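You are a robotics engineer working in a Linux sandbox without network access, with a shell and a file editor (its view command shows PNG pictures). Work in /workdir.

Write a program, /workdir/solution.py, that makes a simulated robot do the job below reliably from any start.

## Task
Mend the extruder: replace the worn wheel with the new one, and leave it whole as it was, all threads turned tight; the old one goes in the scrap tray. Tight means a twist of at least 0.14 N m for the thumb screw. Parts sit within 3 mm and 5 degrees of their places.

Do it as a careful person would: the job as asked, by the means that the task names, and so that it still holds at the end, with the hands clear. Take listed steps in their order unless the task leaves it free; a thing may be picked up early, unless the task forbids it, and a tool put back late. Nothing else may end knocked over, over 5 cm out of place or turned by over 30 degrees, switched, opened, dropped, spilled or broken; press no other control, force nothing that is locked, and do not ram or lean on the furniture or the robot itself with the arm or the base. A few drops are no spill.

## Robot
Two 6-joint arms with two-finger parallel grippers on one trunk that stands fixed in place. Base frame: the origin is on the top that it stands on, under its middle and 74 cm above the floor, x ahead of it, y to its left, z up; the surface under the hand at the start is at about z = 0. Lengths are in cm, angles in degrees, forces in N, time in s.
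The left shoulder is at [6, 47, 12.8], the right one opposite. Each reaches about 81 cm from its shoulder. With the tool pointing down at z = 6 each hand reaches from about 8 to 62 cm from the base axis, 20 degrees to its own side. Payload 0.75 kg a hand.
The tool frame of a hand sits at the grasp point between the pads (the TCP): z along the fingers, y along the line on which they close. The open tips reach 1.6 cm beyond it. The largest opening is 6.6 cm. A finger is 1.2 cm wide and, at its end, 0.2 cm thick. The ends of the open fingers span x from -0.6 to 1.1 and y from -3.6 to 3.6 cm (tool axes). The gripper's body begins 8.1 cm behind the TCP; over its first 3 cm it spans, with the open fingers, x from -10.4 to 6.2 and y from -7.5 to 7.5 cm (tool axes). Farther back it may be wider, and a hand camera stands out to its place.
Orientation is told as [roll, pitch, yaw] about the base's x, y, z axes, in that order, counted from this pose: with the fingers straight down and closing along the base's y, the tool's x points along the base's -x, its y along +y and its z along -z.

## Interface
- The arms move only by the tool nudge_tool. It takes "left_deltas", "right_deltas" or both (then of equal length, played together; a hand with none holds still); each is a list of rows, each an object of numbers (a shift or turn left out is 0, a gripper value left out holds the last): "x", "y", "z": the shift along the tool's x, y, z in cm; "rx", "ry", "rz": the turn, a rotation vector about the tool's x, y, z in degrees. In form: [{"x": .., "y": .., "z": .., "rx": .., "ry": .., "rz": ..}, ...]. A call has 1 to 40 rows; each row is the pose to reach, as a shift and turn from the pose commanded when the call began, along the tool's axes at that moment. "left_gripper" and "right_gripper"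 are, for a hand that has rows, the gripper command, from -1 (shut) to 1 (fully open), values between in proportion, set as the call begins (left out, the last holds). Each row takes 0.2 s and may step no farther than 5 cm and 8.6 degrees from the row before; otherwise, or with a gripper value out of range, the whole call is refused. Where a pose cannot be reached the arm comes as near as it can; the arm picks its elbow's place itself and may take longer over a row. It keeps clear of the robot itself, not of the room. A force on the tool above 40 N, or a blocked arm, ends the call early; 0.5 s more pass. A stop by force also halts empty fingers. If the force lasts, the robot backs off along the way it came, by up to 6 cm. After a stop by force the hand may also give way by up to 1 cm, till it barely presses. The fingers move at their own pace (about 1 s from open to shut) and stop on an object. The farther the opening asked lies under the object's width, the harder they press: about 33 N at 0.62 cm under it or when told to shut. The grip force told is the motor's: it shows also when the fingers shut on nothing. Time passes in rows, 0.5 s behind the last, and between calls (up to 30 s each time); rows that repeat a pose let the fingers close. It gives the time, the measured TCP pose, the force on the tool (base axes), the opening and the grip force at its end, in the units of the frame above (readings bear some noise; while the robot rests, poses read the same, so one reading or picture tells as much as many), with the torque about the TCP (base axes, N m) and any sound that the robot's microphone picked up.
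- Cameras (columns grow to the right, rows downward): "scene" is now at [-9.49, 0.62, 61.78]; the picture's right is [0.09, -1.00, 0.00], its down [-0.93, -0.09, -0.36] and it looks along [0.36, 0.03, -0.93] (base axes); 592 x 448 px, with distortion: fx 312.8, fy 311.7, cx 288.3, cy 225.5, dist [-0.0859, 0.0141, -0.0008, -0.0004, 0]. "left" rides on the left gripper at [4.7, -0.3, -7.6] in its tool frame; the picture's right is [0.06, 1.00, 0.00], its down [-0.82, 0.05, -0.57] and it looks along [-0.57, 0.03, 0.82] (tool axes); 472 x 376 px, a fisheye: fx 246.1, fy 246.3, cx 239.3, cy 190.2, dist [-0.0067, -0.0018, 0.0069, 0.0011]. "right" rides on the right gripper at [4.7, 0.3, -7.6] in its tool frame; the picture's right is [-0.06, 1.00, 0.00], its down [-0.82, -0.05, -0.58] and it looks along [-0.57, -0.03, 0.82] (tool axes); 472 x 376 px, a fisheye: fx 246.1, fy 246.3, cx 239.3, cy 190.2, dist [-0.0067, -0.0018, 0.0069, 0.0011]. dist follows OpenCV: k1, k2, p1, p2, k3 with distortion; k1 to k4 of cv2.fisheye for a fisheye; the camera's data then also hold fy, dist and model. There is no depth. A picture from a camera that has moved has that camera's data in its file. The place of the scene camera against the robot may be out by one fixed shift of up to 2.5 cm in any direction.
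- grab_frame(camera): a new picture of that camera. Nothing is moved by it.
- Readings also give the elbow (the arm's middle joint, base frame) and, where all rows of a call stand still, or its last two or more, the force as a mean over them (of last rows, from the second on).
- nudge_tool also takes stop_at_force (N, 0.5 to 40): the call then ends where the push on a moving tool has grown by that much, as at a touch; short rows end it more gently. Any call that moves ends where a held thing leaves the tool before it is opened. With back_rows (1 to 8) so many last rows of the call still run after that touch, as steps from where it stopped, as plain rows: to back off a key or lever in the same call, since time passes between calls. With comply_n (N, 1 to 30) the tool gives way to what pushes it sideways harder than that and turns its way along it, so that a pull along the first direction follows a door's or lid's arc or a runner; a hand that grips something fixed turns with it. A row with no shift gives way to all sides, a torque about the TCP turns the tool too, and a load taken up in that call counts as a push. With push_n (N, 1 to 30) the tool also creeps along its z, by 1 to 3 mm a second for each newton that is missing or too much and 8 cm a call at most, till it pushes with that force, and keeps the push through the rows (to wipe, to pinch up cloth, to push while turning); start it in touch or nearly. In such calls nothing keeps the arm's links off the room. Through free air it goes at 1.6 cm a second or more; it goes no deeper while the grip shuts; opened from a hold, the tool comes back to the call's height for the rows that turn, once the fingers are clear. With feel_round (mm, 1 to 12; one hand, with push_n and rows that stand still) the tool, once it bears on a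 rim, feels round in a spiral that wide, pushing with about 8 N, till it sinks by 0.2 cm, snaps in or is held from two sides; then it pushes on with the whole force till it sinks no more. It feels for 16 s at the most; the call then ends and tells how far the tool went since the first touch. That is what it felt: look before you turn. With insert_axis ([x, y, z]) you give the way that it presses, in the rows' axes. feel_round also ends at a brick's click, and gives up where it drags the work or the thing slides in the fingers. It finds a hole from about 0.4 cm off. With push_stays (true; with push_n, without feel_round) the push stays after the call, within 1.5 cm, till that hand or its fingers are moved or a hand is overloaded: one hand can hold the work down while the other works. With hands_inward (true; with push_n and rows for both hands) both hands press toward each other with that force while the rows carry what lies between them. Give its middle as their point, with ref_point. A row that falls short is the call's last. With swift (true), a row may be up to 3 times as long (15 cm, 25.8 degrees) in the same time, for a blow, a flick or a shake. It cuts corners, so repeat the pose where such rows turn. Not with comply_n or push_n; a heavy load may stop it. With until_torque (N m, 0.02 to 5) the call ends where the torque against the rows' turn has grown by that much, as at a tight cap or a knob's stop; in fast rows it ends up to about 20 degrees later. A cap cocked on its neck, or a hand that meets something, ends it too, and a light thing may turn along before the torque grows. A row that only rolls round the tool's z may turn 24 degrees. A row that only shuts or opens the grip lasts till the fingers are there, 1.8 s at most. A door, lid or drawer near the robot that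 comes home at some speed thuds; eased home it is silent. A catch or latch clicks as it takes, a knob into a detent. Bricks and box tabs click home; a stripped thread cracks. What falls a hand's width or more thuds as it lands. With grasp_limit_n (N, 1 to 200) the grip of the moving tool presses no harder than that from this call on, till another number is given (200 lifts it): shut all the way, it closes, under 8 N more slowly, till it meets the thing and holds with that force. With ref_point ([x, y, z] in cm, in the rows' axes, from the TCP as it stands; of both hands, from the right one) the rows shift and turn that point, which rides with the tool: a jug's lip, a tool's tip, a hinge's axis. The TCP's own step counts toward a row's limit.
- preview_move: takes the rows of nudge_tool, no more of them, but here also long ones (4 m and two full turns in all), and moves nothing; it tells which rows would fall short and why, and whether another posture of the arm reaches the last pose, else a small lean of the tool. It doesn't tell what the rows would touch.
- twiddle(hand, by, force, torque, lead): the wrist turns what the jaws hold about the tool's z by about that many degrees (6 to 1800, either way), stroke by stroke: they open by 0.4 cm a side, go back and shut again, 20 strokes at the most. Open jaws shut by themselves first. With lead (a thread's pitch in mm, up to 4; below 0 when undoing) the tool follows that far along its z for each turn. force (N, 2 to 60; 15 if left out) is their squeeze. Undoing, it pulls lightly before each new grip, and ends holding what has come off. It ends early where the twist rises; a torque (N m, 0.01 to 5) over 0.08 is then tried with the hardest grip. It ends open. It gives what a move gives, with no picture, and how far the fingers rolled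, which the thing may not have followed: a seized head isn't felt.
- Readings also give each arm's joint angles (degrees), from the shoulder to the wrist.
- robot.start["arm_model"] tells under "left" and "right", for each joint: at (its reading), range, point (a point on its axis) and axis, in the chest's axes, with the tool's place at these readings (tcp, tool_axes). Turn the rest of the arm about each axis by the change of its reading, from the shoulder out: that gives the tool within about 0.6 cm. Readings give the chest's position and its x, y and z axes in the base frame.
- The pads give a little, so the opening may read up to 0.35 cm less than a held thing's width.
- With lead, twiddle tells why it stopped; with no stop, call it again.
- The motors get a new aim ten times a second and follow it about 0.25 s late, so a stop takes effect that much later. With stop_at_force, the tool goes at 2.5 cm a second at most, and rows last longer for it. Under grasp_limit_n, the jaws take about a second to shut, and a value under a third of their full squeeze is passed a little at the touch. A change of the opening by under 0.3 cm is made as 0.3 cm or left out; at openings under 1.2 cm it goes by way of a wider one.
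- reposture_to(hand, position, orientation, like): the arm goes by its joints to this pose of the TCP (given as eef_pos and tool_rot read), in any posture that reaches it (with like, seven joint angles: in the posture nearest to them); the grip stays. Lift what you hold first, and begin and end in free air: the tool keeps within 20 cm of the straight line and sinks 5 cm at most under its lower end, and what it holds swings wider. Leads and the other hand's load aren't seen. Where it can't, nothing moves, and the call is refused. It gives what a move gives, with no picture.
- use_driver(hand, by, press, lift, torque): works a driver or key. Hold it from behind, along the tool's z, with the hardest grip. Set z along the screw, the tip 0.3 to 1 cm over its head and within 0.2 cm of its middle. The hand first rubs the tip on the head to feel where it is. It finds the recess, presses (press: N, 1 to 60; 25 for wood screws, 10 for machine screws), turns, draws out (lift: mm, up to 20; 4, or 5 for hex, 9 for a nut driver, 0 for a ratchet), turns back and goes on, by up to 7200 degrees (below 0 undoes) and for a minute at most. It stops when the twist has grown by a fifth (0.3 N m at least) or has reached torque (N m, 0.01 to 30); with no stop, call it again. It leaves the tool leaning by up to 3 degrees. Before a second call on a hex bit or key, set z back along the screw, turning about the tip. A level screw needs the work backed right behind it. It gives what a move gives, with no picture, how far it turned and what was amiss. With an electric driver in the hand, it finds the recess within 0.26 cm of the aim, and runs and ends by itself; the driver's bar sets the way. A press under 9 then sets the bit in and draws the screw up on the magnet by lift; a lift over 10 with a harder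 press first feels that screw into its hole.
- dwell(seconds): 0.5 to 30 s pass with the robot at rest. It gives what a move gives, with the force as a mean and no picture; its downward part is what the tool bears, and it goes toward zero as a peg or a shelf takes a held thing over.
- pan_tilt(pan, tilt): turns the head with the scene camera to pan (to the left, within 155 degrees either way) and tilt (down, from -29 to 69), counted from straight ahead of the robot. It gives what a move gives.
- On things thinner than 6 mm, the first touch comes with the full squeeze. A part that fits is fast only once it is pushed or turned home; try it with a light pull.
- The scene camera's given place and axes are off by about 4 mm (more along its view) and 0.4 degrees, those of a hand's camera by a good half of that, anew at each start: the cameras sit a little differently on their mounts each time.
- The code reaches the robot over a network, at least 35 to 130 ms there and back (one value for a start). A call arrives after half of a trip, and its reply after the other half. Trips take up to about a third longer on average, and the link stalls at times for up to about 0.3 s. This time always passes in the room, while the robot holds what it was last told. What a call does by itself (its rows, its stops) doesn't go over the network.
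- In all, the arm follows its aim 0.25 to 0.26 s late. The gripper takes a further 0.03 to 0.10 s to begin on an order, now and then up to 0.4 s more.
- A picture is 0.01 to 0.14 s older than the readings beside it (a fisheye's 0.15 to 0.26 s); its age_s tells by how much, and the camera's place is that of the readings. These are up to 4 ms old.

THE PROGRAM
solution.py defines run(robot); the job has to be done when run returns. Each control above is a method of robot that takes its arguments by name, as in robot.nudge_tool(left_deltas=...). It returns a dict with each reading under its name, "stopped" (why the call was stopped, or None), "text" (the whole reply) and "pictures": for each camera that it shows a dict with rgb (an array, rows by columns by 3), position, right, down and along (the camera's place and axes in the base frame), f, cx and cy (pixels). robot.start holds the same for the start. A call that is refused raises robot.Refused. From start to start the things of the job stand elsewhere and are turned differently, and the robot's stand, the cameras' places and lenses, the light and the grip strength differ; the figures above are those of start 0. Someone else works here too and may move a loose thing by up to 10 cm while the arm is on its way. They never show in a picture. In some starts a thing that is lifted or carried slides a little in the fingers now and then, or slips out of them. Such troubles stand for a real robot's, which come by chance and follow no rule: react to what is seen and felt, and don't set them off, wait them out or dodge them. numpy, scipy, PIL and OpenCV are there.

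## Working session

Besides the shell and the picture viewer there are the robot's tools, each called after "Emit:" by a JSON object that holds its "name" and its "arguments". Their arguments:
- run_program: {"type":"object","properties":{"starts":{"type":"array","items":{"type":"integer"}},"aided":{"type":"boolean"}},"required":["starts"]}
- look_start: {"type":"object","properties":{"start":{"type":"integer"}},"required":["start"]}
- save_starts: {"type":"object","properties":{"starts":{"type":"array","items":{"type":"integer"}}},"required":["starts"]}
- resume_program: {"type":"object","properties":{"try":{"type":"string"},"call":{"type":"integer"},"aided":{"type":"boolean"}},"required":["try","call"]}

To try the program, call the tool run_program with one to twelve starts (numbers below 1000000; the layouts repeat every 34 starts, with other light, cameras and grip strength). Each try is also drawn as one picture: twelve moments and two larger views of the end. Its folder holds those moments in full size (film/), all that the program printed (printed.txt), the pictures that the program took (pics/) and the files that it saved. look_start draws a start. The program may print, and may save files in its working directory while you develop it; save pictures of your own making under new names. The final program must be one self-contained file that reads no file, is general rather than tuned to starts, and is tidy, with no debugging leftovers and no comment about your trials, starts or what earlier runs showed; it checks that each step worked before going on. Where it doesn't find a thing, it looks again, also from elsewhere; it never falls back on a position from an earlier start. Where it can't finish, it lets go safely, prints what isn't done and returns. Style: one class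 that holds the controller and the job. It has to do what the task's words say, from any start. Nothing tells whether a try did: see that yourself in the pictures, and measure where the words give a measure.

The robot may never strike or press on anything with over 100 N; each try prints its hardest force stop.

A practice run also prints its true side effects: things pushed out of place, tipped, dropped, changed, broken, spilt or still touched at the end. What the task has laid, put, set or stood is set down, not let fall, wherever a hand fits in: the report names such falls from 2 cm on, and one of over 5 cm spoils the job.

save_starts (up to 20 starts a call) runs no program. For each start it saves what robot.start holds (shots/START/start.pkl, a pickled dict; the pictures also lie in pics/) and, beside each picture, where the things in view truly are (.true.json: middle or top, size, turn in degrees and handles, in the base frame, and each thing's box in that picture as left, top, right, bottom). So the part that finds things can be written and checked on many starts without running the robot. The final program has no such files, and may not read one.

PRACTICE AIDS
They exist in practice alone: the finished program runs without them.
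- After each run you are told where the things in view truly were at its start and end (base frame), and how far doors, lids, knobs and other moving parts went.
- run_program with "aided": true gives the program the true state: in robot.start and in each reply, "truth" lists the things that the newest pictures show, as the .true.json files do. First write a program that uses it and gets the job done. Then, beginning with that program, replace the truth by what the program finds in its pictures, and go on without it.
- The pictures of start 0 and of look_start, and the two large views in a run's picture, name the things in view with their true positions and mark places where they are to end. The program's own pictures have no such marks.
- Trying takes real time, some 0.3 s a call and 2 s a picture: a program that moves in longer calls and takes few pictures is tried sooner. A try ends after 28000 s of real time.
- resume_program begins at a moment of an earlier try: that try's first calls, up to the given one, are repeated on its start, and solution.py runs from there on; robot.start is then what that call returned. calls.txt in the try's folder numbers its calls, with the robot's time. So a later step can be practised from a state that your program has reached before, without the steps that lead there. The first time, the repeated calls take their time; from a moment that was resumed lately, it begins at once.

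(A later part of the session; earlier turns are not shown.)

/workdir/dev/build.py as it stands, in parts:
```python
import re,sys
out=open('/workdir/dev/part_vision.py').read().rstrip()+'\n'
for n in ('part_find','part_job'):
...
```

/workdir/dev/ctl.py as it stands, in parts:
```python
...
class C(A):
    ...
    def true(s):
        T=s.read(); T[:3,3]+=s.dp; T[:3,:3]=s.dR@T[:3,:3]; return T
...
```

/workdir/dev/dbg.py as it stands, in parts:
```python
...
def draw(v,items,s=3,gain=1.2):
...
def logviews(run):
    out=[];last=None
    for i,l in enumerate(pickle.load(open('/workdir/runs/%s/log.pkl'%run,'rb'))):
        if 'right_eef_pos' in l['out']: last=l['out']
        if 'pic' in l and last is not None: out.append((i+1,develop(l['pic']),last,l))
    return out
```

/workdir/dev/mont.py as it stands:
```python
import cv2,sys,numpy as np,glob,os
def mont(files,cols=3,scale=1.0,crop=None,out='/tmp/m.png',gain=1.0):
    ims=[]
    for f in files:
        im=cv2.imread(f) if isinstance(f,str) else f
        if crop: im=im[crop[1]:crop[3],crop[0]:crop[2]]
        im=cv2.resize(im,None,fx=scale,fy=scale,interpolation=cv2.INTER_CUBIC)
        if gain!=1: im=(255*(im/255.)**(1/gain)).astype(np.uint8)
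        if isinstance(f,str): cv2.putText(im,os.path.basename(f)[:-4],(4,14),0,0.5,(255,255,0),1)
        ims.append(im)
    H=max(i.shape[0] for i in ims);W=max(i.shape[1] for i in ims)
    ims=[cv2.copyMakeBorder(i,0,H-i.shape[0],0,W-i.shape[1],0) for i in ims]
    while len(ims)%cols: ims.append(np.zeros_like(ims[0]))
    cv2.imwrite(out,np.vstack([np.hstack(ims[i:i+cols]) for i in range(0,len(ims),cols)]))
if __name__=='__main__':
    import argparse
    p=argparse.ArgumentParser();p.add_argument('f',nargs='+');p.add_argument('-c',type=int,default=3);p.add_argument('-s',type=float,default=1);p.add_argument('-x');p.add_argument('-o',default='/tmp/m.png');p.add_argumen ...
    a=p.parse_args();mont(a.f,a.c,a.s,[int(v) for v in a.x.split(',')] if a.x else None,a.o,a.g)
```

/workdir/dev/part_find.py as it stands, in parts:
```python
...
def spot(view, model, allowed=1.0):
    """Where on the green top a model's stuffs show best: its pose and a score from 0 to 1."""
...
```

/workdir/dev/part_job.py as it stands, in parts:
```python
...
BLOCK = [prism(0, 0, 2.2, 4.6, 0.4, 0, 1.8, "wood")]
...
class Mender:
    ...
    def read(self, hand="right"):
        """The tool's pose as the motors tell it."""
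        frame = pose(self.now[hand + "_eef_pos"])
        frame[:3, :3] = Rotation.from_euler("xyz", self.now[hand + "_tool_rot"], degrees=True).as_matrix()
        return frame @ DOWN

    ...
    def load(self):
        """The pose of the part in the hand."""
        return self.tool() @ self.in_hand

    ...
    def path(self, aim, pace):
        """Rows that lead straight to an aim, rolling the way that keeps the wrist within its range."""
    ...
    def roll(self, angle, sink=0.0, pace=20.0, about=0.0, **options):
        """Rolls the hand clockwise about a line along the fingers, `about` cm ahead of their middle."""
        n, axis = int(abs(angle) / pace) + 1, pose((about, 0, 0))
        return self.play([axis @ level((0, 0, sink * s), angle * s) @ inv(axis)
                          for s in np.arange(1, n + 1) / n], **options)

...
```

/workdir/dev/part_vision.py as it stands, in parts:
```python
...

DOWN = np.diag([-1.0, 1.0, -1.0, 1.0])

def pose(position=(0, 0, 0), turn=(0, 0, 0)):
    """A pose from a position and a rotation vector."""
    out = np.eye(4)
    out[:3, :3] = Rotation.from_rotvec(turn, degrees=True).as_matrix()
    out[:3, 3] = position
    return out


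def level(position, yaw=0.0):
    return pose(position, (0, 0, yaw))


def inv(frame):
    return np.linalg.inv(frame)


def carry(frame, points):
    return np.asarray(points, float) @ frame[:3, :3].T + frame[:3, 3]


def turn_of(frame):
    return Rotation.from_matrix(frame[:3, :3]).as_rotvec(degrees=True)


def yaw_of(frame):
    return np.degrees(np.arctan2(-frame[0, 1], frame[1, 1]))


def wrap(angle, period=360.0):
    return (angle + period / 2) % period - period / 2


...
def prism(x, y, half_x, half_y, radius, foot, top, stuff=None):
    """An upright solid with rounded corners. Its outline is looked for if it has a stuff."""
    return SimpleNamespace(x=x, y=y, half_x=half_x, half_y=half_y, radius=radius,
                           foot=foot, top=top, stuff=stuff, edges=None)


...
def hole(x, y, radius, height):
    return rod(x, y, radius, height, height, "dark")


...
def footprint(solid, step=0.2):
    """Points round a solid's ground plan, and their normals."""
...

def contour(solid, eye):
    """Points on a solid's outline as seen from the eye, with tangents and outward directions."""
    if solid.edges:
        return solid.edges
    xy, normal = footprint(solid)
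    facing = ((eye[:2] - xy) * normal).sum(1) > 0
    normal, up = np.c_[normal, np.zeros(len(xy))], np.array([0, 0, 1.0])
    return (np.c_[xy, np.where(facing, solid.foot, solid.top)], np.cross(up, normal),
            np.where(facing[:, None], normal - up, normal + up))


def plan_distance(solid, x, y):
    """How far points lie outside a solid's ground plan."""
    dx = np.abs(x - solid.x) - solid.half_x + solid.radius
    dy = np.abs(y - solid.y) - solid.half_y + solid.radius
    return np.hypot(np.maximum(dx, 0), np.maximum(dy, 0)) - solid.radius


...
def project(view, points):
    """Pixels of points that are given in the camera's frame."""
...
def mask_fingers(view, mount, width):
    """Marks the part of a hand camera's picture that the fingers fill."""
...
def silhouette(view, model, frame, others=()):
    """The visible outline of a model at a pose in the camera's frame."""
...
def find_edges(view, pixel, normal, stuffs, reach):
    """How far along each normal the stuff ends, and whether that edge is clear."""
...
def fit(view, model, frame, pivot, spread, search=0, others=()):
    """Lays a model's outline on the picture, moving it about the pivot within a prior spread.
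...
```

View /tmp/m.png

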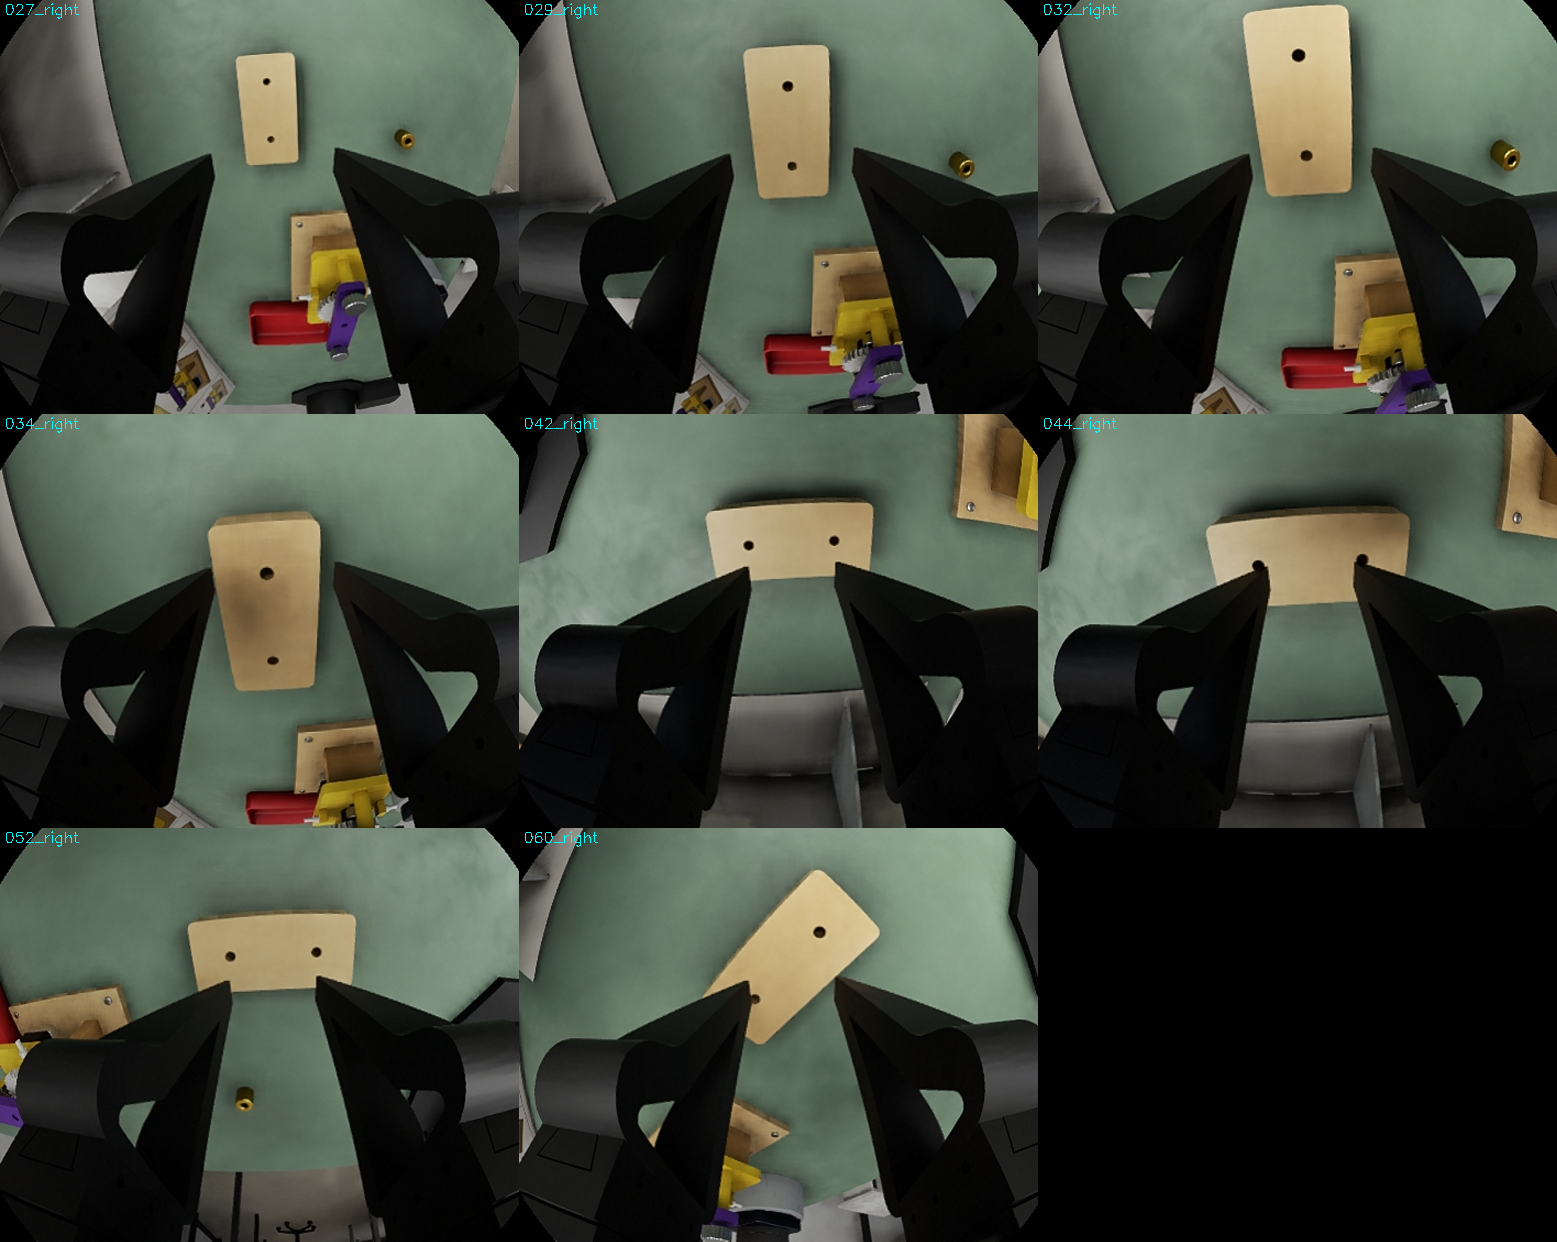

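```bash
cd /workdir && cp -r dev dev_A_backup && python3 - <<'E'
s=open('dev/part_vision.py').read()
old=s[s.index('def contour('):s.index('def plan_distance')]
new='''def contour(solid, eye):
    """Points on a solid's outline as seen from the eye, with tangents and outward directions."""
    if solid.edges:
        return solid.edges
    plan, normal = (np.insert(part, 2, 0, axis=1) for part in footprint(solid))
    facing = ((eye - plan) * normal).sum(1) > 0
    lines = []
    for height, way in ((solid.foot, -1), (solid.top, 1)):
        rim = facing != ((eye[2] - height) * way > 0)
        lines.append((plan[rim] + height * UP, np.cross(UP, normal[rim]), normal[rim] + way * UP))
    for k in np.flatnonzero(facing != np.roll(facing, 1)):
        for height in np.arange(solid.foot + 0.25, solid.top - 0.2, 0.2):
            lines.append((plan[k] + height * UP, UP, normal[k]))
    return [np.vstack(column) for column in zip(*lines)]


'''
s=s.replace(old,new).replace("DOWN = np.diag([-1.0, 1.0, -1.0, 1.0])","UP = np.array([0.0, 0.0, 1.0])\nDOWN = np.diag([-1.0, 1.0, -1.0, 1.0])")
open('dev/part_vision.py','w').write(s)
E
cat > /tmp/fb2.py <<'E'
import sys; sys.path.insert(0,'/workdir/dev')
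from dbg import *
from part_job import *
from scipy.optimize import least_squares
def model(p): return [prism(0,0,p[0],4.6,p[1],0,p[2],'wood'),hole(0,p[3],p[4],p[2]),hole(0,-p[5],p[4],p[2])]
p0=np.array([2.2,.5,1.8,2.4,.29,2.4])
V=[]
for run in('031_start1','031_start5'):
    for n,v,last,l in logviews(run)[-8:]:
        mask_fingers(v,l['mount'],last['right_gripper_width'])
        s=spot(v,BLOCK); fr=inv(v.camera)@level(s.frame[:3,3],wrap(yaw_of(s.frame),180))
        for _ in range(3): f=fit(v,model(p0),fr,fr,(1,1,1,3,3,3),12); fr=f.frame
        V.append([v,fr]); print(run,n,'%.2f %.2f %d'%(s.score,f.share,f.count),(v.camera@fr)[:3,3],turn_of(v.camera@fr))
p=p0.copy()
for it in range(3):
    obs=[]
    for v,fr in V:
        pts,pix,nor,st=silhouette(v,model(p),fr); off,cl=find_edges(v,pix,nor,st,3)
        obs.append((pts[cl],(pix+nor*off[:,None])[cl],nor[cl],st[cl]))
    def res(x):
        q=x[:6];out=[]
        for k,((v,fr),(pts,pix,nor,st)) in enumerate(zip(V,obs)):
            P=pts.copy(); w=st=='wood'
            inner=np.array([p[0],4.6])-p[1]; c=np.clip(P[w,:2],-inner,inner); d=(P[w,:2]-c)/p[1]
            P[w,:2]=c/inner*(np.array([q[0],4.6])-q[1])+d*q[1]; P[:,2]*=q[2]/p[2]
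            a=~w&(pts[:,1]>0); b=~w&(pts[:,1]<0)
            P[a,:2]=(0,q[3])+(pts[a,:2]-(0,p[3]))*q[4]/p[4]; P[b,:2]=(0,-q[5])+(pts[b,:2]-(0,-p[5]))*q[4]/p[4]
            y=x[6+6*k:12+6*k]
            out.append(((project(v,carry(fr@pose(y[:3],y[3:]),P))-pix)*nor).sum(1)); out.append(y[3:]/10)
        return np.concatenate(out)
    r=least_squares(res,np.r_[p,np.zeros(6*len(V))],loss='cauchy',f_scale=.4)
    p=r.x[:6]
    for k in range(len(V)): y=r.x[6+6*k:12+6*k]; V[k][1]=V[k][1]@pose(y[:3],y[3:])
    print(np.round(p,3).tolist(),np.median(np.abs(r.fun)))
mont([draw(v,[(model(p),fr)],2)[:500,200:750] for v,fr in V[8:14]],3)
E
python3 /tmp/fb2.py
```

```text
031_start1 22 0.98 0.99 175 [ 16.19 -23.79   0.32] [ 1.74  3.37 -1.21]
031_start1 24 0.92 1.00 176 [ 16.7  -23.95   0.23] [ 1.71  3.15 -1.82]
031_start1 26 0.81 1.00 160 [ 16.82 -24.09   0.18] [ 1.23  3.09 -2.13]
031_start1 28 0.71 0.98 164 [ 17.1  -24.12   0.27] [ 1.44  2.84 -2.38]
031_start1 34 0.78 0.91 137 [ 17.1  -23.53   0.23] [ 2.07  2.63 -1.71]
031_start1 36 0.62 0.94 116 [ 17.31 -23.62   0.21] [ 1.86  2.54 -2.12]
031_start1 42 0.81 0.81 123 [ 17.13 -24.36   0.18] [ 0.93  3.73 -1.58]
031_start1 48 0.74 0.99 131 [ 17.01 -24.29   0.19] [ 1.24  3.41 -2.08]
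031_start5 22 0.98 1.00 176 [ 17.83 -23.86  -0.01] [ 0.36  0.59 -0.47]
031_start5 24 0.92 1.00 176 [ 18.02 -23.89  -0.07] [ 0.47  0.85 -0.74]
031_start5 26 0.84 1.00 162 [ 18.1  -23.91  -0.06] [ 0.15  1.13 -0.84]
031_start5 28 0.79 0.95 167 [ 18.16 -24.03  -0.04] [ 0.4   1.27 -0.99]
031_start5 34 0.82 0.95 147 [ 17.88 -24.37  -0.08] [ 1.07  0.46 -0.46]
031_start5 36 0.64 0.98 125 [ 17.94 -24.44  -0.07] [ 0.87  1.1  -0.68]
031_start5 42 0.82 0.88 136 [ 17.56 -23.77  -0.06] [ 0.07  2.2  -0.56]
031_start5 48 0.80 0.97 152 [ 17.82 -23.77  -0.17] [ 0.52  4.65 -0.91]
[2.208, 0.436, 1.711, 2.397, 0.279, 2.395] 0.12061845709457025
[2.208, 0.435, 1.715, 2.395, 0.279, 2.395] 0.1158965699467962
[2.208, 0.434, 1.711, 2.398, 0.279, 2.393] 0.12015188219786907
```

View /tmp/m.png

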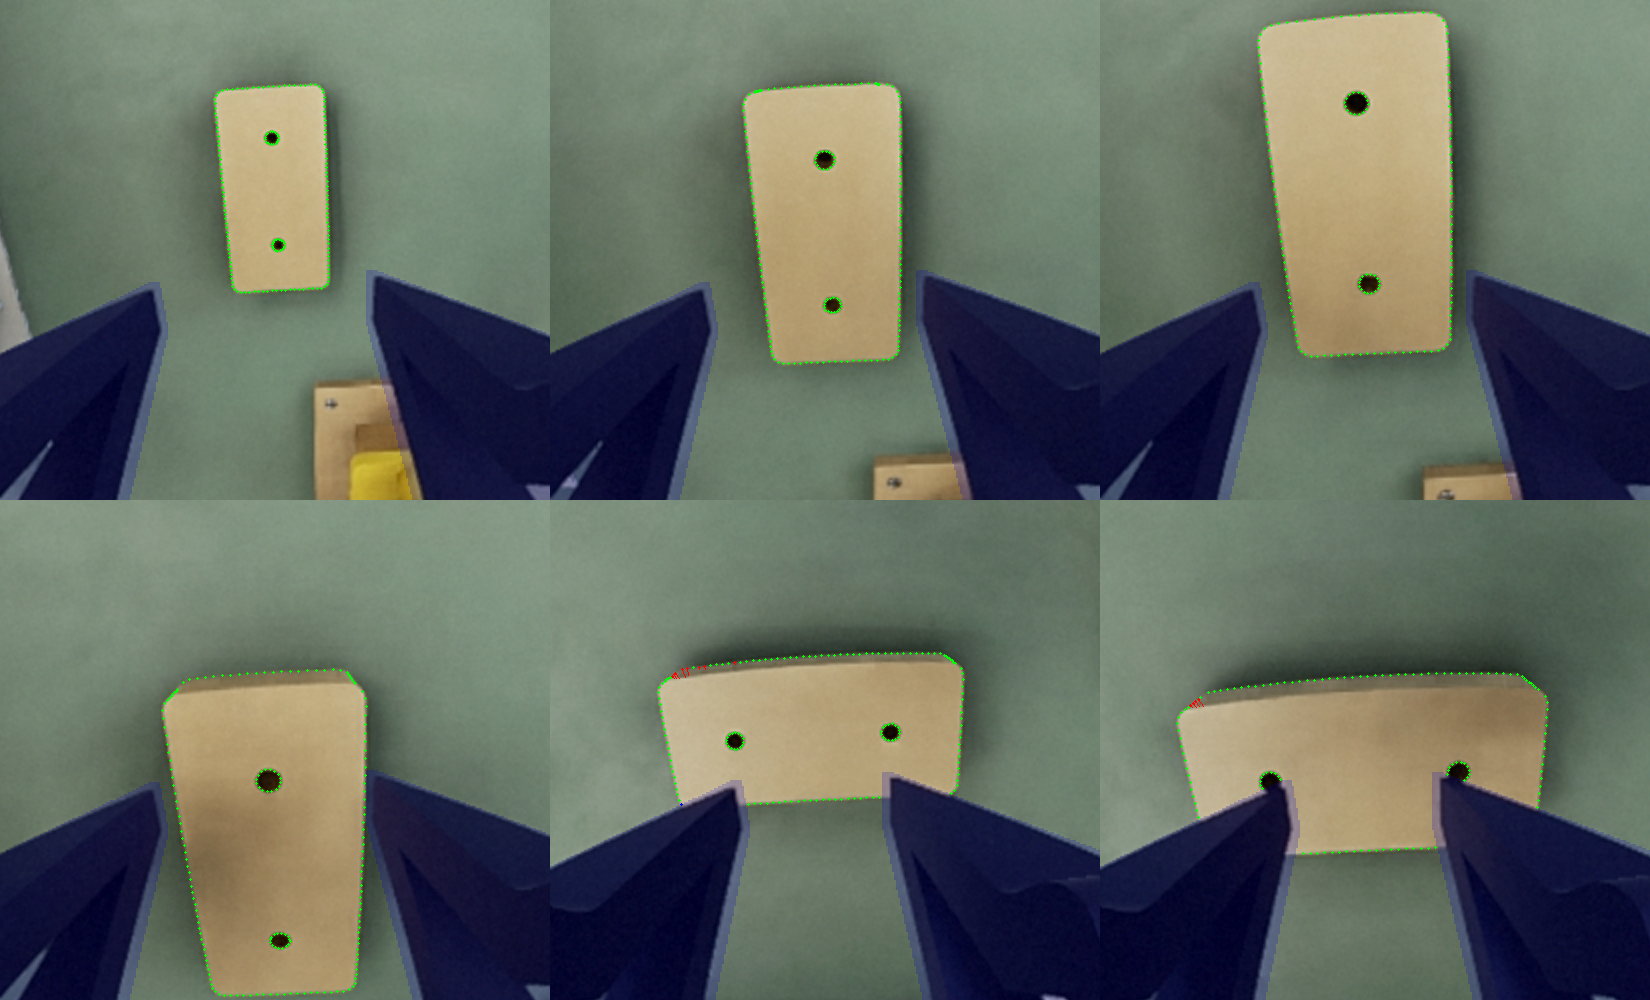

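```bash
cd /workdir && grep -h "nip" runs/028_*/printed.txt | cut -c1-150; grep -h -A40 "tighten the first" runs/028_start10/printed.txt | cut -c1-170; cat runs/029_start22/printed.txt; grep -n -i "force" runs/029_start22/calls.txt | head -5; tail -5 runs/029_start22/calls.txt
```

```text
 380   518 nip 0.20 [0.01, 0.08, 0.08, 0.12, 0.11, 0.16, 0.14, 0.15, 0.17, 0.24, 0.17, 0.18, 0.23] [-0.43 -4.45 11.15]
 440   617 nip 0.30 [0.03, 0.21, 0.22, 0.26, 0.31, 0.31, 0.28, 0.17, 0.18, 0.21, 0.25, 0.33, 0.22] [ 0.09  4.82 11.35]
 376   482 nip 0.27 [0.01, 0.19, 0.19, 0.23, 0.23, 0.19, 0.2, 0.25, 0.21, 0.3, 0.3, 0.22, 0.22] [ 0.15 -4.3  11.37]
 436   576 nip 0.31 [0.02, 0.19, 0.22, 0.25, 0.26, 0.24, 0.17, 0.2, 0.2, 0.29, 0.29, 0.35, 0.23] [ 0.08  4.87 11.5 ]
 396   522 nip 0.30 [0.04, 0.14, 0.18, 0.2, 0.25, 0.27, 0.28, 0.32, 0.28, 0.29, 0.23, 0.23, 0.27] [ 0.09 -4.28 11.29]
 457   623 nip 0.30 [0.01, 0.21, 0.18, 0.21, 0.24, 0.24, 0.27, 0.32, 0.32, 0.27, 0.24, 0.16, 0.22] [ 0.01  4.72 11.27]
 370   500 nip 0.35 [-0.06, 0.13, 0.18, 0.23, 0.17, 0.2, 0.27, 0.27, 0.32, 0.36, 0.36, 0.27, 0.25] [-0.05 -4.61 11.23]
 415   565 nip 0.03 [-0.02, 0.02, -0.02, 0.04, 0.01, 0.04, 0.04, 0.01, 0.05, 0.01, 0.02, 0.05, -0.03] [ 0.14  4.57 11.23]
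 449   614 nip 0.32 [0.0, 0.15, 0.27, 0.23, 0.27, 0.3, 0.3, 0.37, 0.09, 0.14, 0.15, 0.13, 0.14] [ 0.18  4.8  11.16]
 371   505 nip 0.12 [0.0, 0.04, 0.03, 0.04, 0.05, 0.05, 0.04, 0.03, 0.05, 0.08, 0.11, 0.12, 0.14] [ 0.06 -4.52 11.32]
 393   528 nip 0.34 [0.05, 0.18, 0.19, 0.26, 0.26, 0.3, 0.24, 0.24, 0.33, 0.33, 0.37, 0.28, 0.3] [-0.09 -4.62 11.21]
 447   620 nip 0.31 [0.03, 0.2, 0.23, 0.29, 0.3, 0.23, 0.21, 0.14, 0.25, 0.35, 0.33, 0.26, 0.21] [-0.    4.66 11.32]
 379   490 nip 0.31 [0.02, 0.21, 0.26, 0.34, 0.32, 0.28, 0.24, 0.19, 0.16, 0.26, 0.36, 0.29, 0.24] [-0.01 -4.6  11.23]
 442   586 nip 0.32 [0.0, 0.21, 0.21, 0.29, 0.3, 0.37, 0.28, 0.26, 0.21, 0.19, 0.25, 0.32, 0.35] [ 0.05  4.8  11.23]
 355   482 nip 0.07 [0.02, 0.06, 0.07, 0.08, 0.04, 0.04, 0.04, 0.04, 0.07, 0.06, 0.02, 0.05, 0.05] [ 0.04 -4.39 11.24]
 381   510 nip 0.30 [0.02, 0.19, 0.2, 0.2, 0.21, 0.26, 0.23, 0.29, 0.27, 0.33, 0.29, 0.27, 0.17] [ 0.01 -4.44 11.22]
 448   615 nip 0.33 [-0.05, 0.2, 0.19, 0.16, 0.22, 0.25, 0.32, 0.37, 0.31, 0.32, 0.3, 0.24, 0.19] [ 0.01  4.65 11.11]
 375   486 nip 0.34 [0.03, 0.23, 0.31, 0.26, 0.22, 0.22, 0.28, 0.37, 0.33, 0.31, 0.26, 0.25, 0.21] [ 0.04 -4.62 11.14]
 436   583 nip 0.33 [-0.01, 0.2, 0.21, 0.29, 0.21, 0.18, 0.24, 0.28, 0.35, 0.35, 0.29, 0.3, 0.09] [ 0.47  4.63 11.19]
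 382   549 nip 0.35 [-0.04, 0.19, 0.19, 0.19, 0.21, 0.19, 0.21, 0.3, 0.33, 0.37, 0.35, 0.22, 0.23] [ 0.01 -4.36 11.32]
 437   646 nip 0.29 [-0.01, 0.17, 0.18, 0.23, 0.25, 0.28, 0.31, 0.28, 0.26, 0.18, 0.18, 0.24, 0.29] [ 0.01  5.   11.33]
 397   556 nip 0.28 [0.0, 0.26, 0.31, 0.27, 0.25, 0.24, 0.2, 0.15, 0.2, 0.29, 0.31, 0.24, 0.2] [ 0.15 -4.38 11.8 ]
 461   663 nip 0.32 [0.09, 0.21, 0.2, 0.26, 0.22, 0.18, 0.26, 0.29, 0.3, 0.36, 0.24, 0.26, 0.22] [ 0.06  4.77 11.38]
 337   436 nip 0.04 [-0.01, -0.01, 0.04, 0.02, 0.04, 0.03, 0.03, 0.03, 0.02, 0.02, 0.04, 0.03, 0.04] [ 0.11 -4.41 11.26]
 370   481 nip 0.34 [0.05, 0.12, 0.18, 0.22, 0.29, 0.19, 0.22, 0.24, 0.31, 0.33, 0.35, 0.35, 0.28] [ 0.1  -4.46 11.21]
 431   579 nip 0.31 [0.0, 0.25, 0.19, 0.12, 0.22, 0.27, 0.3, 0.35, 0.25, 0.2, 0.11, 0.2, 0.29] [ 0.22  5.   11.72]
 362   477 nip 0.29 [-0.03, 0.18, 0.26, 0.24, 0.24, 0.23, 0.16, 0.21, 0.27, 0.31, 0.3, 0.23, 0.26] [ 0.19 -4.27 11.5 ]
 417   568 nip 0.30 [0.01, 0.22, 0.24, 0.21, 0.23, 0.25, 0.32, 0.33, 0.25, 0.29, 0.26, 0.2, 0.24] [-0.1   4.6  11.24]
 321   422 ===== tighten the first screw
 324   424 orient [ 0.16 -4.3  14.38] err [ 1.61  0.33 -0.66  0.61 -0.64 -0.99] fit 0.98 324
 327   426 orient [ 0.07 -4.56 12.  ] err [ 1.69  0.46 -0.82  0.51 -0.41 -0.84] fit 0.98 303
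 336   442 stroke True 319 [ 0.05 -4.66 11.44] F [0.0, 3.7, 0.2] T 0.05 w 1.85 33.1
 342   456 stroke True 319 [ 0.01 -4.54 11.38] F [-0.8, -3.7, 3.0] T 0.07 w 1.83 32.9
 348   471 stroke True 319 [-0.03 -4.74 11.42] F [0.5, 4.7, -3.0] T 0.06 w 1.85 32.6
 354   486 stroke True 319 [ 0.06 -4.5  11.23] F [-0.5, -6.7, 0.2] T 0.01 w 1.85 32.8
 359   498 TEXT ['stopped in row 19 (right hand): the torque grew by the amount asked; the commanded pose is now the measured one']
 360   499 stroke False 204 [ 0.05 -4.62 11.3 ] F [-0.5, -2.4, 1.9] T -0.17 w 1.85 33.3
 380   518 nip 0.20 [0.01, 0.08, 0.08, 0.12, 0.11, 0.16, 0.14, 0.15, 0.17, 0.24, 0.17, 0.18, 0.23] [-0.43 -4.45 11.15]
 381   519 ===== tighten the second screw
 385   523 orient [ 0.19  4.36 15.44] err [ 1.25  0.33 -0.64  0.52 -0.73 -1.27] fit 0.99 218
 389   527 orient [ 0.04  4.74 11.71] err [ 1.23  0.25 -0.5   0.54 -0.98 -1.29] fit 0.98 177
 401   546 stroke True 320 [ 0.04  4.57 11.51] F [0.5, 2.9, -3.9] T 0.02 w 1.85 32.4
 407   561 stroke True 320 [-0.02  4.68 11.46] F [0.1, 0.7, 7.5] T 0.03 w 1.85 33.0
 412   575 stroke True 320 [-0.03  4.44 11.34] F [0.8, 7.9, -0.5] T 0.03 w 1.83 33.6
 419   591 stroke True 320 [-0.04  4.67 11.3 ] F [-0.4, -3.0, 0.5] T 0.05 w 1.85 33.2
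 422   600 TEXT ['stopped in row 18 (right hand): the torque grew by the amount asked; the commanded pose is now the measured one']
 423   602 stroke False 203 [-0.06  4.63 11.16] F [0.3, 0.3, 1.0] T -0.09 w 1.83 33.0
 440   617 nip 0.30 [0.03, 0.21, 0.22, 0.26, 0.31, 0.31, 0.28, 0.17, 0.18, 0.21, 0.25, 0.33, 0.22] [ 0.09  4.82 11.35]
 441   618 ===== let go
 441   618 ===== take the hand away
The extruder is mended.
tighten the first screw: stopped in row 10 (right hand): the force on the tool passed its limit at 58 N (the readings are from after the stop); the commanded pose is now the measured one
The extruder is mended.
496 721.1 s nudge_tool
497 722.1 s nudge_tool
498 723.4 s nudge_tool
499 724.8 s nudge_tool
500 728.2 s nudge_tool
```

```bash
cd /workdir && python3 - <<'E'
import pickle,json
for s in range(34):
    d=pickle.load(open(f'shots/{s}/start.pkl','rb'))
    t=json.load(open(f'shots/{s}/pics/000_scene.true.json'))['things']
    g=lambda n:[(x.get('centre',x.get('top'))[:2],x['yaw']) for x in t if x['name']==n]
    print(s,d['left_eef_pos'],d['left_tool_rot'],d['right_eef_pos'],d['right_tool_rot'],'wheel',g('new wheel'),'tray',g('scrap'),'blk',g('screw block'),'leaf',g('leaflet'))
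E
cat runs/030_start24/printed.txt | cut -c1-250 | head -40
```

```text
0 [28.98, 1.99, 24.95] [0.7, 0.3, -0.1] [39.66, -41.75, 28.26] [-0.3, 0.5, -0.4] wheel [([11.5, -21.0], -167.0)] tray [([12.0, 14.0], -90.0)] blk [([18.0, -24.0], -90.0)] leaf [([42.1, -32.0], 90.0), ([33.6, 23.3], -95.0)]
1 [39.62, 46.92, 24.87] [0.1, 0.6, 0.0] [32.46, -39.43, 25.34] [0.1, 0.4, 0.1] wheel [([5.5, -21.0], 63.0)] tray [([16.5, 5.8], 177.0)] blk [([18.0, -24.0], -90.0)] leaf [([42.1, -32.0], 90.0), ([41.5, 16.1], -84.0)]
2 [30.04, 47.01, 31.19] [0.1, 0.5, -0.3] [30.37, -28.75, 31.53] [0.0, 0.4, 0.1] wheel [([5.2, -17.0], -164.0)] tray [([12.0, 14.0], -90.0)] blk [([18.0, -24.0], -90.0)] leaf [([42.1, -32.0], 90.0), ([42.1, 14.6], -83.0)]
3 [39.65, 47.02, 24.84] [-0.1, 0.6, -0.1] [31.96, -26.97, 25.23] [-0.3, 0.4, 0.0] wheel [([12.0, -16.5], -86.0)] tray [([12.0, 14.0], -90.0)] blk [([18.0, -24.0], -90.0)] leaf [([42.1, -32.0], 90.0), ([32.3, 21.8], -85.0)]
4 [39.65, 46.98, 24.84] [0.1, 0.6, -0.1] [32.68, -34.99, 25.25] [-0.2, 0.5, 0.1] wheel [([3.3, -20.0], -137.0)] tray [([12.0, 14.0], -90.0)] blk [([18.0, -24.0], -90.0)] leaf [([42.1, -32.0], 90.0), ([33.7, 19.1], -85.0)]
5 [39.67, 47.08, 27.33] [0.1, 0.6, -0.1] [30.17, -29.04, 27.8] [-0.3, 0.3, 0.0] wheel [([6.1, -15.6], 112.0)] tray [([12.0, 14.0], -90.0)] blk [([18.0, -24.0], -90.0)] leaf [([42.1, -32.0], 90.0), ([36.1, 22.9], -74.0)]
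6 [28.82, 3.65, 24.98] [0.7, 0.4, -0.2] [30.55, -28.61, 28.72] [-0.3, 0.3, 0.1] wheel [([20.8, -8.6], -151.0)] tray [([12.0, 14.0], -90.0)] blk [([18.0, -24.0], -90.0)] leaf [([42.1, -32.0], 90.0), ([35.8, 25.7], -98.0)]
7 [34.85, 6.5, 24.99] [0.7, 0.4, -0.1] [32.91, -25.85, 25.2] [-0.4, 0.5, 0.1] wheel [([17.5, -0.9], -166.0)] tray [([12.0, 14.0], -90.0)] blk [([18.0, -24.0], -90.0)] leaf [([36.7, 16.5], -86.0), ([42.1, -32.0], 90.0)]
8 [34.89, 6.42, 24.95] [0.7, 0.5, -0.1] [34.9, -23.0, 25.22] [-0.3, 0.5, 0.1] wheel [([17.6, 4.0], 151.0)] tray [([12.0, 14.0], -90.0)] blk [([18.0, -24.0], -90.0)] leaf [([42.3, -31.9], 90.0), ([35.8, 25.0], -92.0)]
9 [39.6, 47.01, 24.82] [-0.1, 0.6, -0.1] [32.11, -26.82, 25.29] [-0.2, 0.4, 0.0] wheel [([-0.2, -11.3], -153.0)] tray [([12.0, 14.0], -90.0)] blk [([18.0, -24.0], -90.0)] leaf [([42.1, -32.0], 90.0), ([31.7, 24.0], -88.0)]
10 [28.95, 2.09, 25.01] [0.7, 0.3, -0.1] [42.25, -35.95, 25.15] [-0.3, 0.6, -0.3] wheel [([23.3, -10.0], -116.0)] tray [([12.0, 14.0], -90.0)] blk [([18.0, -24.0], -90.0)] leaf [([42.1, -32.0], 90.0), ([40.9, 22.5], -95.0)]
11 [28.79, 3.85, 27.23] [0.7, 0.4, -0.1] [31.23, -27.77, 31.18] [-0.2, 0.5, 0.1] wheel [([19.7, -11.0], -100.0)] tray [([12.0, 14.0], -90.0)] blk [([18.0, -24.0], -90.0)] leaf [([42.1, -32.0], 90.0), ([37.9, 25.7], -88.0)]
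12 [33.5, 11.44, 25.12] [0.4, 0.6, -0.2] [25.82, -13.26, 29.82] [-0.5, 0.3, 0.1] wheel [([17.7, 2.5], -179.0)] tray [([12.0, 14.0], -90.0)] blk [([18.0, -24.0], -90.0)] leaf [([37.4, 16.5], -71.0), ([42.1, -32.0], 90.0)]
13 [27.59, 9.09, 27.7] [0.7, 0.4, -0.1] [28.95, -20.4, 27.97] [-0.3, 0.3, 0.1] wheel [([19.5, 5.7], -22.0)] tray [([12.0, 14.0], -90.0)] blk [([18.0, -24.0], -90.0)] leaf [([39.2, 14.6], -91.0), ([42.1, -32.0], 90.0)]
14 [34.78, 6.77, 25.06] [0.6, 0.4, -0.2] [33.7, -24.87, 25.29] [-0.3, 0.4, 0.2] wheel [([19.4, 2.2], -148.0)] tray [([12.0, 14.0], -90.0)] blk [([18.0, -24.0], -90.0)] leaf [([42.1, -32.0], 90.0), ([37.0, 20.6], -99.0)]
15 [34.51, 8.13, 24.95] [0.7, 0.5, -0.1] [32.84, -25.95, 28.12] [-0.4, 0.4, 0.0] wheel [([22.3, -8.6], 160.0)] tray [([12.0, 14.0], -90.0)] blk [([18.0, -24.0], -90.0)] leaf [([38.4, 15.9], -93.0), ([42.1, -32.0], 90.0)]
16 [34.29, 8.98, 25.03] [0.6, 0.4, -0.1] [33.46, -25.15, 25.2] [-0.4, 0.4, 0.1] wheel [([28.3, -1.4], -118.0)] tray [([12.0, 14.0], -90.0)] blk [([18.0, -24.0], -90.0)] leaf [([42.1, -32.0], 90.0), ([35.4, 23.7], -80.0)]
17 [39.75, 46.93, 30.45] [0.1, 0.6, 0.0] [28.77, -30.36, 30.9] [-0.2, 0.5, 0.0] wheel [([8.2, -30.2], -103.0)] tray [([12.0, 14.0], -90.0)] blk [([18.0, -24.0], -90.0)] leaf [([42.1, -32.0], 90.0), ([35.9, 14.0], -82.0)]
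18 [39.67, 47.02, 27.49] [0.1, 0.6, -0.2] [29.2, -20.12, 28.03] [-0.2, 0.2, 0.0] wheel [([19.9, -11.4], 39.0)] tray [([12.0, 14.0], -90.0)] blk [([18.0, -24.0], -90.0)] leaf [([42.1, -32.0], 90.0), ([35.6, 18.8], -103.0)]
19 [30.02, 47.04, 31.93] [0.0, 0.4, -0.1] [32.17, -36.22, 32.26] [-0.1, 0.4, 0.1] wheel [([3.3, -20.7], -49.0)] tray [([12.0, 14.0], -90.0)] blk [([18.0, -24.0], -90.0)] leaf [([42.1, -32.0], 90.0), ([42.6, 20.0], -86.0)]
20 [33.67, 11.17, 27.31] [0.6, 0.4, 0.0] [32.08, -15.05, 25.12] [-0.6, 0.5, 0.0] wheel [([11.0, 5.2], 151.0)] tray [([12.0, 14.0], -90.0)] blk [([18.0, -24.0], -90.0)] leaf [([42.6, 18.0], -91.0), ([42.1, -32.0], 90.0)]
21 [39.67, 47.0, 27.01] [-0.1, 0.6, -0.1] [39.28, -38.95, 27.5] [0.0, 0.4, 0.0] wheel [([5.4, -19.6], 56.0)] tray [([12.0, 14.0], -90.0)] blk [([18.0, -24.0], -90.0)] leaf [([42.1, -32.0], 90.0), ([35.1, 18.7], -71.0)]
22 [28.44, 6.04, 27.09] [0.8, 0.3, 0.1] [34.89, -23.11, 25.17] [-0.3, 0.5, 0.1] wheel [([23.9, -2.3], -124.0)] tray [([12.0, 14.0], -90.0)] blk [([18.0, -24.0], -90.0)] leaf [([42.1, -32.0], 90.0), ([40.6, 19.2], -82.0)]
23 [40.14, 12.15, 24.98] [0.6, 0.5, -0.1] [31.94, -15.23, 25.12] [-0.5, 0.5, 0.0] wheel [([14.9, 4.4], 59.0)] tray [([12.0, 14.0], -90.0)] blk [([18.0, -24.0], -90.0)] leaf [([30.9, 19.9], -97.0), ([42.1, -32.0], 90.0)]
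24 [28.84, 3.17, 25.01] [0.6, 0.3, 0.0] [33.32, -25.36, 25.23] [-0.4, 0.3, 0.0] wheel [([22.8, -16.3], -14.0)] tray [([12.0, 14.0], -90.0)] blk [([18.0, -24.0], -90.0)] leaf [([42.1, -32.0], 90.0), ([41.6, 15.7], -89.0)]
25 [39.87, 13.01, 24.96] [0.7, 0.5, -0.1] [31.16, -16.92, 25.14] [-0.6, 0.4, -0.1] wheel [([6.6, 3.8], -30.0)] tray [([12.0, 14.0], -90.0)] blk [([18.0, -24.0], -90.0)] leaf [([34.0, 24.5], -106.0), ([42.1, -32.0], 90.0)]
26 [35.04, 5.55, 25.04] [0.6, 0.3, -0.1] [29.95, -18.91, 25.18] [-0.3, 0.3, 0.1] wheel [([24.3, 0.2], 161.0)] tray [([12.0, 14.0], -90.0)] blk [([18.0, -24.0], -90.0)] leaf [([42.1, -32.0], 90.0), ([36.7, 26.3], -83.0)]
27 [33.65, 11.17, 24.99] [0.7, 0.5, -0.1] [31.53, -16.07, 25.16] [-0.4, 0.4, 0.0] wheel [([8.1, 5.2], -44.0)] tray [([12.0, 14.0], -90.0)] blk [([18.0, -24.0], -90.0)] leaf [([38.6, 25.0], -99.0), ([42.1, -32.0], 90.0)]
28 [27.47, 9.53, 28.81] [0.6, 0.3, 0.0] [30.36, -18.22, 25.19] [-0.4, 0.4, 0.0] wheel [([18.0, 3.1], 171.0)] tray [([12.0, 14.0], -90.0)] blk [([18.0, -24.0], -90.0)] leaf [([42.1, -32.0], 90.0), ([31.1, 23.5], -90.0)]
29 [28.95, 2.31, 24.97] [0.7, 0.3, -0.1] [32.07, -26.92, 28.4] [-0.4, 0.2, -0.4] wheel [([20.4, -6.6], -167.0)] tray [([12.0, 14.0], -90.0)] blk [([18.0, -24.0], -90.0)] leaf [([38.1, 16.1], -105.0), ([42.1, -32.0], 90.0)]
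30 [28.66, 5.03, 28.93] [0.8, 0.4, 0.0] [30.99, -17.23, 27.26] [-0.5, 0.2, 0.0] wheel [([9.8, 5.1], 178.0)] tray [([12.0, 14.0], -90.0)] blk [([18.0, -24.0], -90.0)] leaf [([36.5, 16.3], -90.0), ([42.1, -32.0], 90.0)]
31 [30.06, 47.05, 32.58] [0.0, 0.5, -0.1] [26.67, -38.87, 33.37] [-0.1, 0.4, 0.0] wheel [([-0.6, -29.0], 11.0)] tray [([15.6, 7.7], -107.0)] blk [([18.0, -24.0], -90.0)] leaf [([42.1, -32.0], 90.0), ([34.7, 22.6], -91.0)]
32 [30.11, 47.06, 32.64] [0.1, 0.3, -0.1] [29.13, -30.08, 35.14] [-0.3, 0.3, 0.0] wheel [([9.8, -16.3], -57.0)] tray [([12.0, 14.0], -90.0)] blk [([18.0, -24.0], -90.0)] leaf [([42.1, -32.0], 90.0), ([30.1, 14.4], -93.0)]
33 [39.72, 47.07, 30.86] [0.1, 0.6, 0.0] [33.05, -39.92, 31.3] [-0.2, 0.3, 0.0] wheel [([2.6, -13.5], -96.0)] tray [([12.0, 14.0], -90.0)] blk [([18.0, -24.0], -90.0)] leaf [([42.1, -32.0], 90.0), ([28.6, 11.7], -91.0)]
_force: 0.0
right_joint angles: [38.5, 2.7, 0.0, 63.8, -0.1, 114.0, 38.4]
right_elbow: [11.8, -42.4, 42.49]
right joints allow a turn about the tool's z of: [130.0, -210.0]
chest position: [-0.0, 0.02, 12.8]
chest axes: [[1.0, 0.0, 0.0], [0.0, 1.0, 0.0], [0.0, 0.0, 1.0]]
head pan, tilt: [-5.6, 61.7]
t: 2.6
left_eef_pos: [28.75, 3.43, 28.22]
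left_tool_rot: [0.0, -0.2, -0.1]
left_contact_force: [-1.4, 3.6, -1.3]
left_torque: [-0.11, -0.06, 0.02]
left_gripper_width: 6.6
left_grasp_force: 0.0
left_joint angles: [62.5, 40.7, 0.0, 15.9, -0.1, 123.4, 62.3]
left_elbow: [17.1, 25.7, 31.69]
left hand out of reach, approached as far as the arm can: row 2 (row 2: joint 5 at its end (1 is at the shoulder); short by 0.6 cm and 0.0 degrees)
right_eef_pos: [33.19, -25.42, 34.51]
right_tool_rot: [-0.4, 0.2, 0.0]
right_contact_force: [-2.9, -3.5, -3.7]
right_torque: [0.06, -0.07, -0.02]
right_gripper_width: 6.6
right_grasp_force: 0.1
right_joint angles: [38.5, 2.7, 0.0, 63.7, -0.1, 114.0, 38.4]
right_elbow: [11.8, -42.4, 42.49]
left joints allow a turn about the tool's z of: [230.0, -110.0]
chest position: [-0.0, 0.02, 12.8]
chest axes: [[1.0, 0.0, 0.0], [0.0, 1.0, 0.0], [0.0, 0.0, 1.0]]
head pan, tilt: [-5.6, 61.7]
```

```bash
cd /workdir && grep -h TEXT runs/028_*/printed.txt runs/027_*/printed.txt | sed 's/^ *[0-9]* *[0-9]* //' | sed 's/[0-9.]\+/N/g' | sort | uniq -c | sort -rn | cut -c1-330; grep -h -B1 -A1 "out of reach" runs/028_*/printed.txt | cut -c1-200 | head -40; grep -h -v "^ *[0-9]" runs/028_*/printed.txt | sort | uniq -c
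```

```text
     34 TEXT ['stopped in row N (right hand): the torque grew by the amount asked; the commanded pose is now the measured one']
      1 TEXT ['stopped in row N (right hand): the held thing left the tool; the commanded pose is now the measured one']
      1 TEXT ['right hand out of reach, approached as far as the arm can: row N (row N: the arm is stretched; short by N cm and N degrees)']
      1 TEXT ['heard: thud', 'stopped in row N (right hand): the held thing left the tool; the commanded pose is now the measured one']
     12 The extruder is mended.
      1 fit the new wheel: the fingers missed the new wheel
      1 take off the gear: stopped in row 3 (right hand): the held thing left the tool; the commanded pose is now the measured one
```

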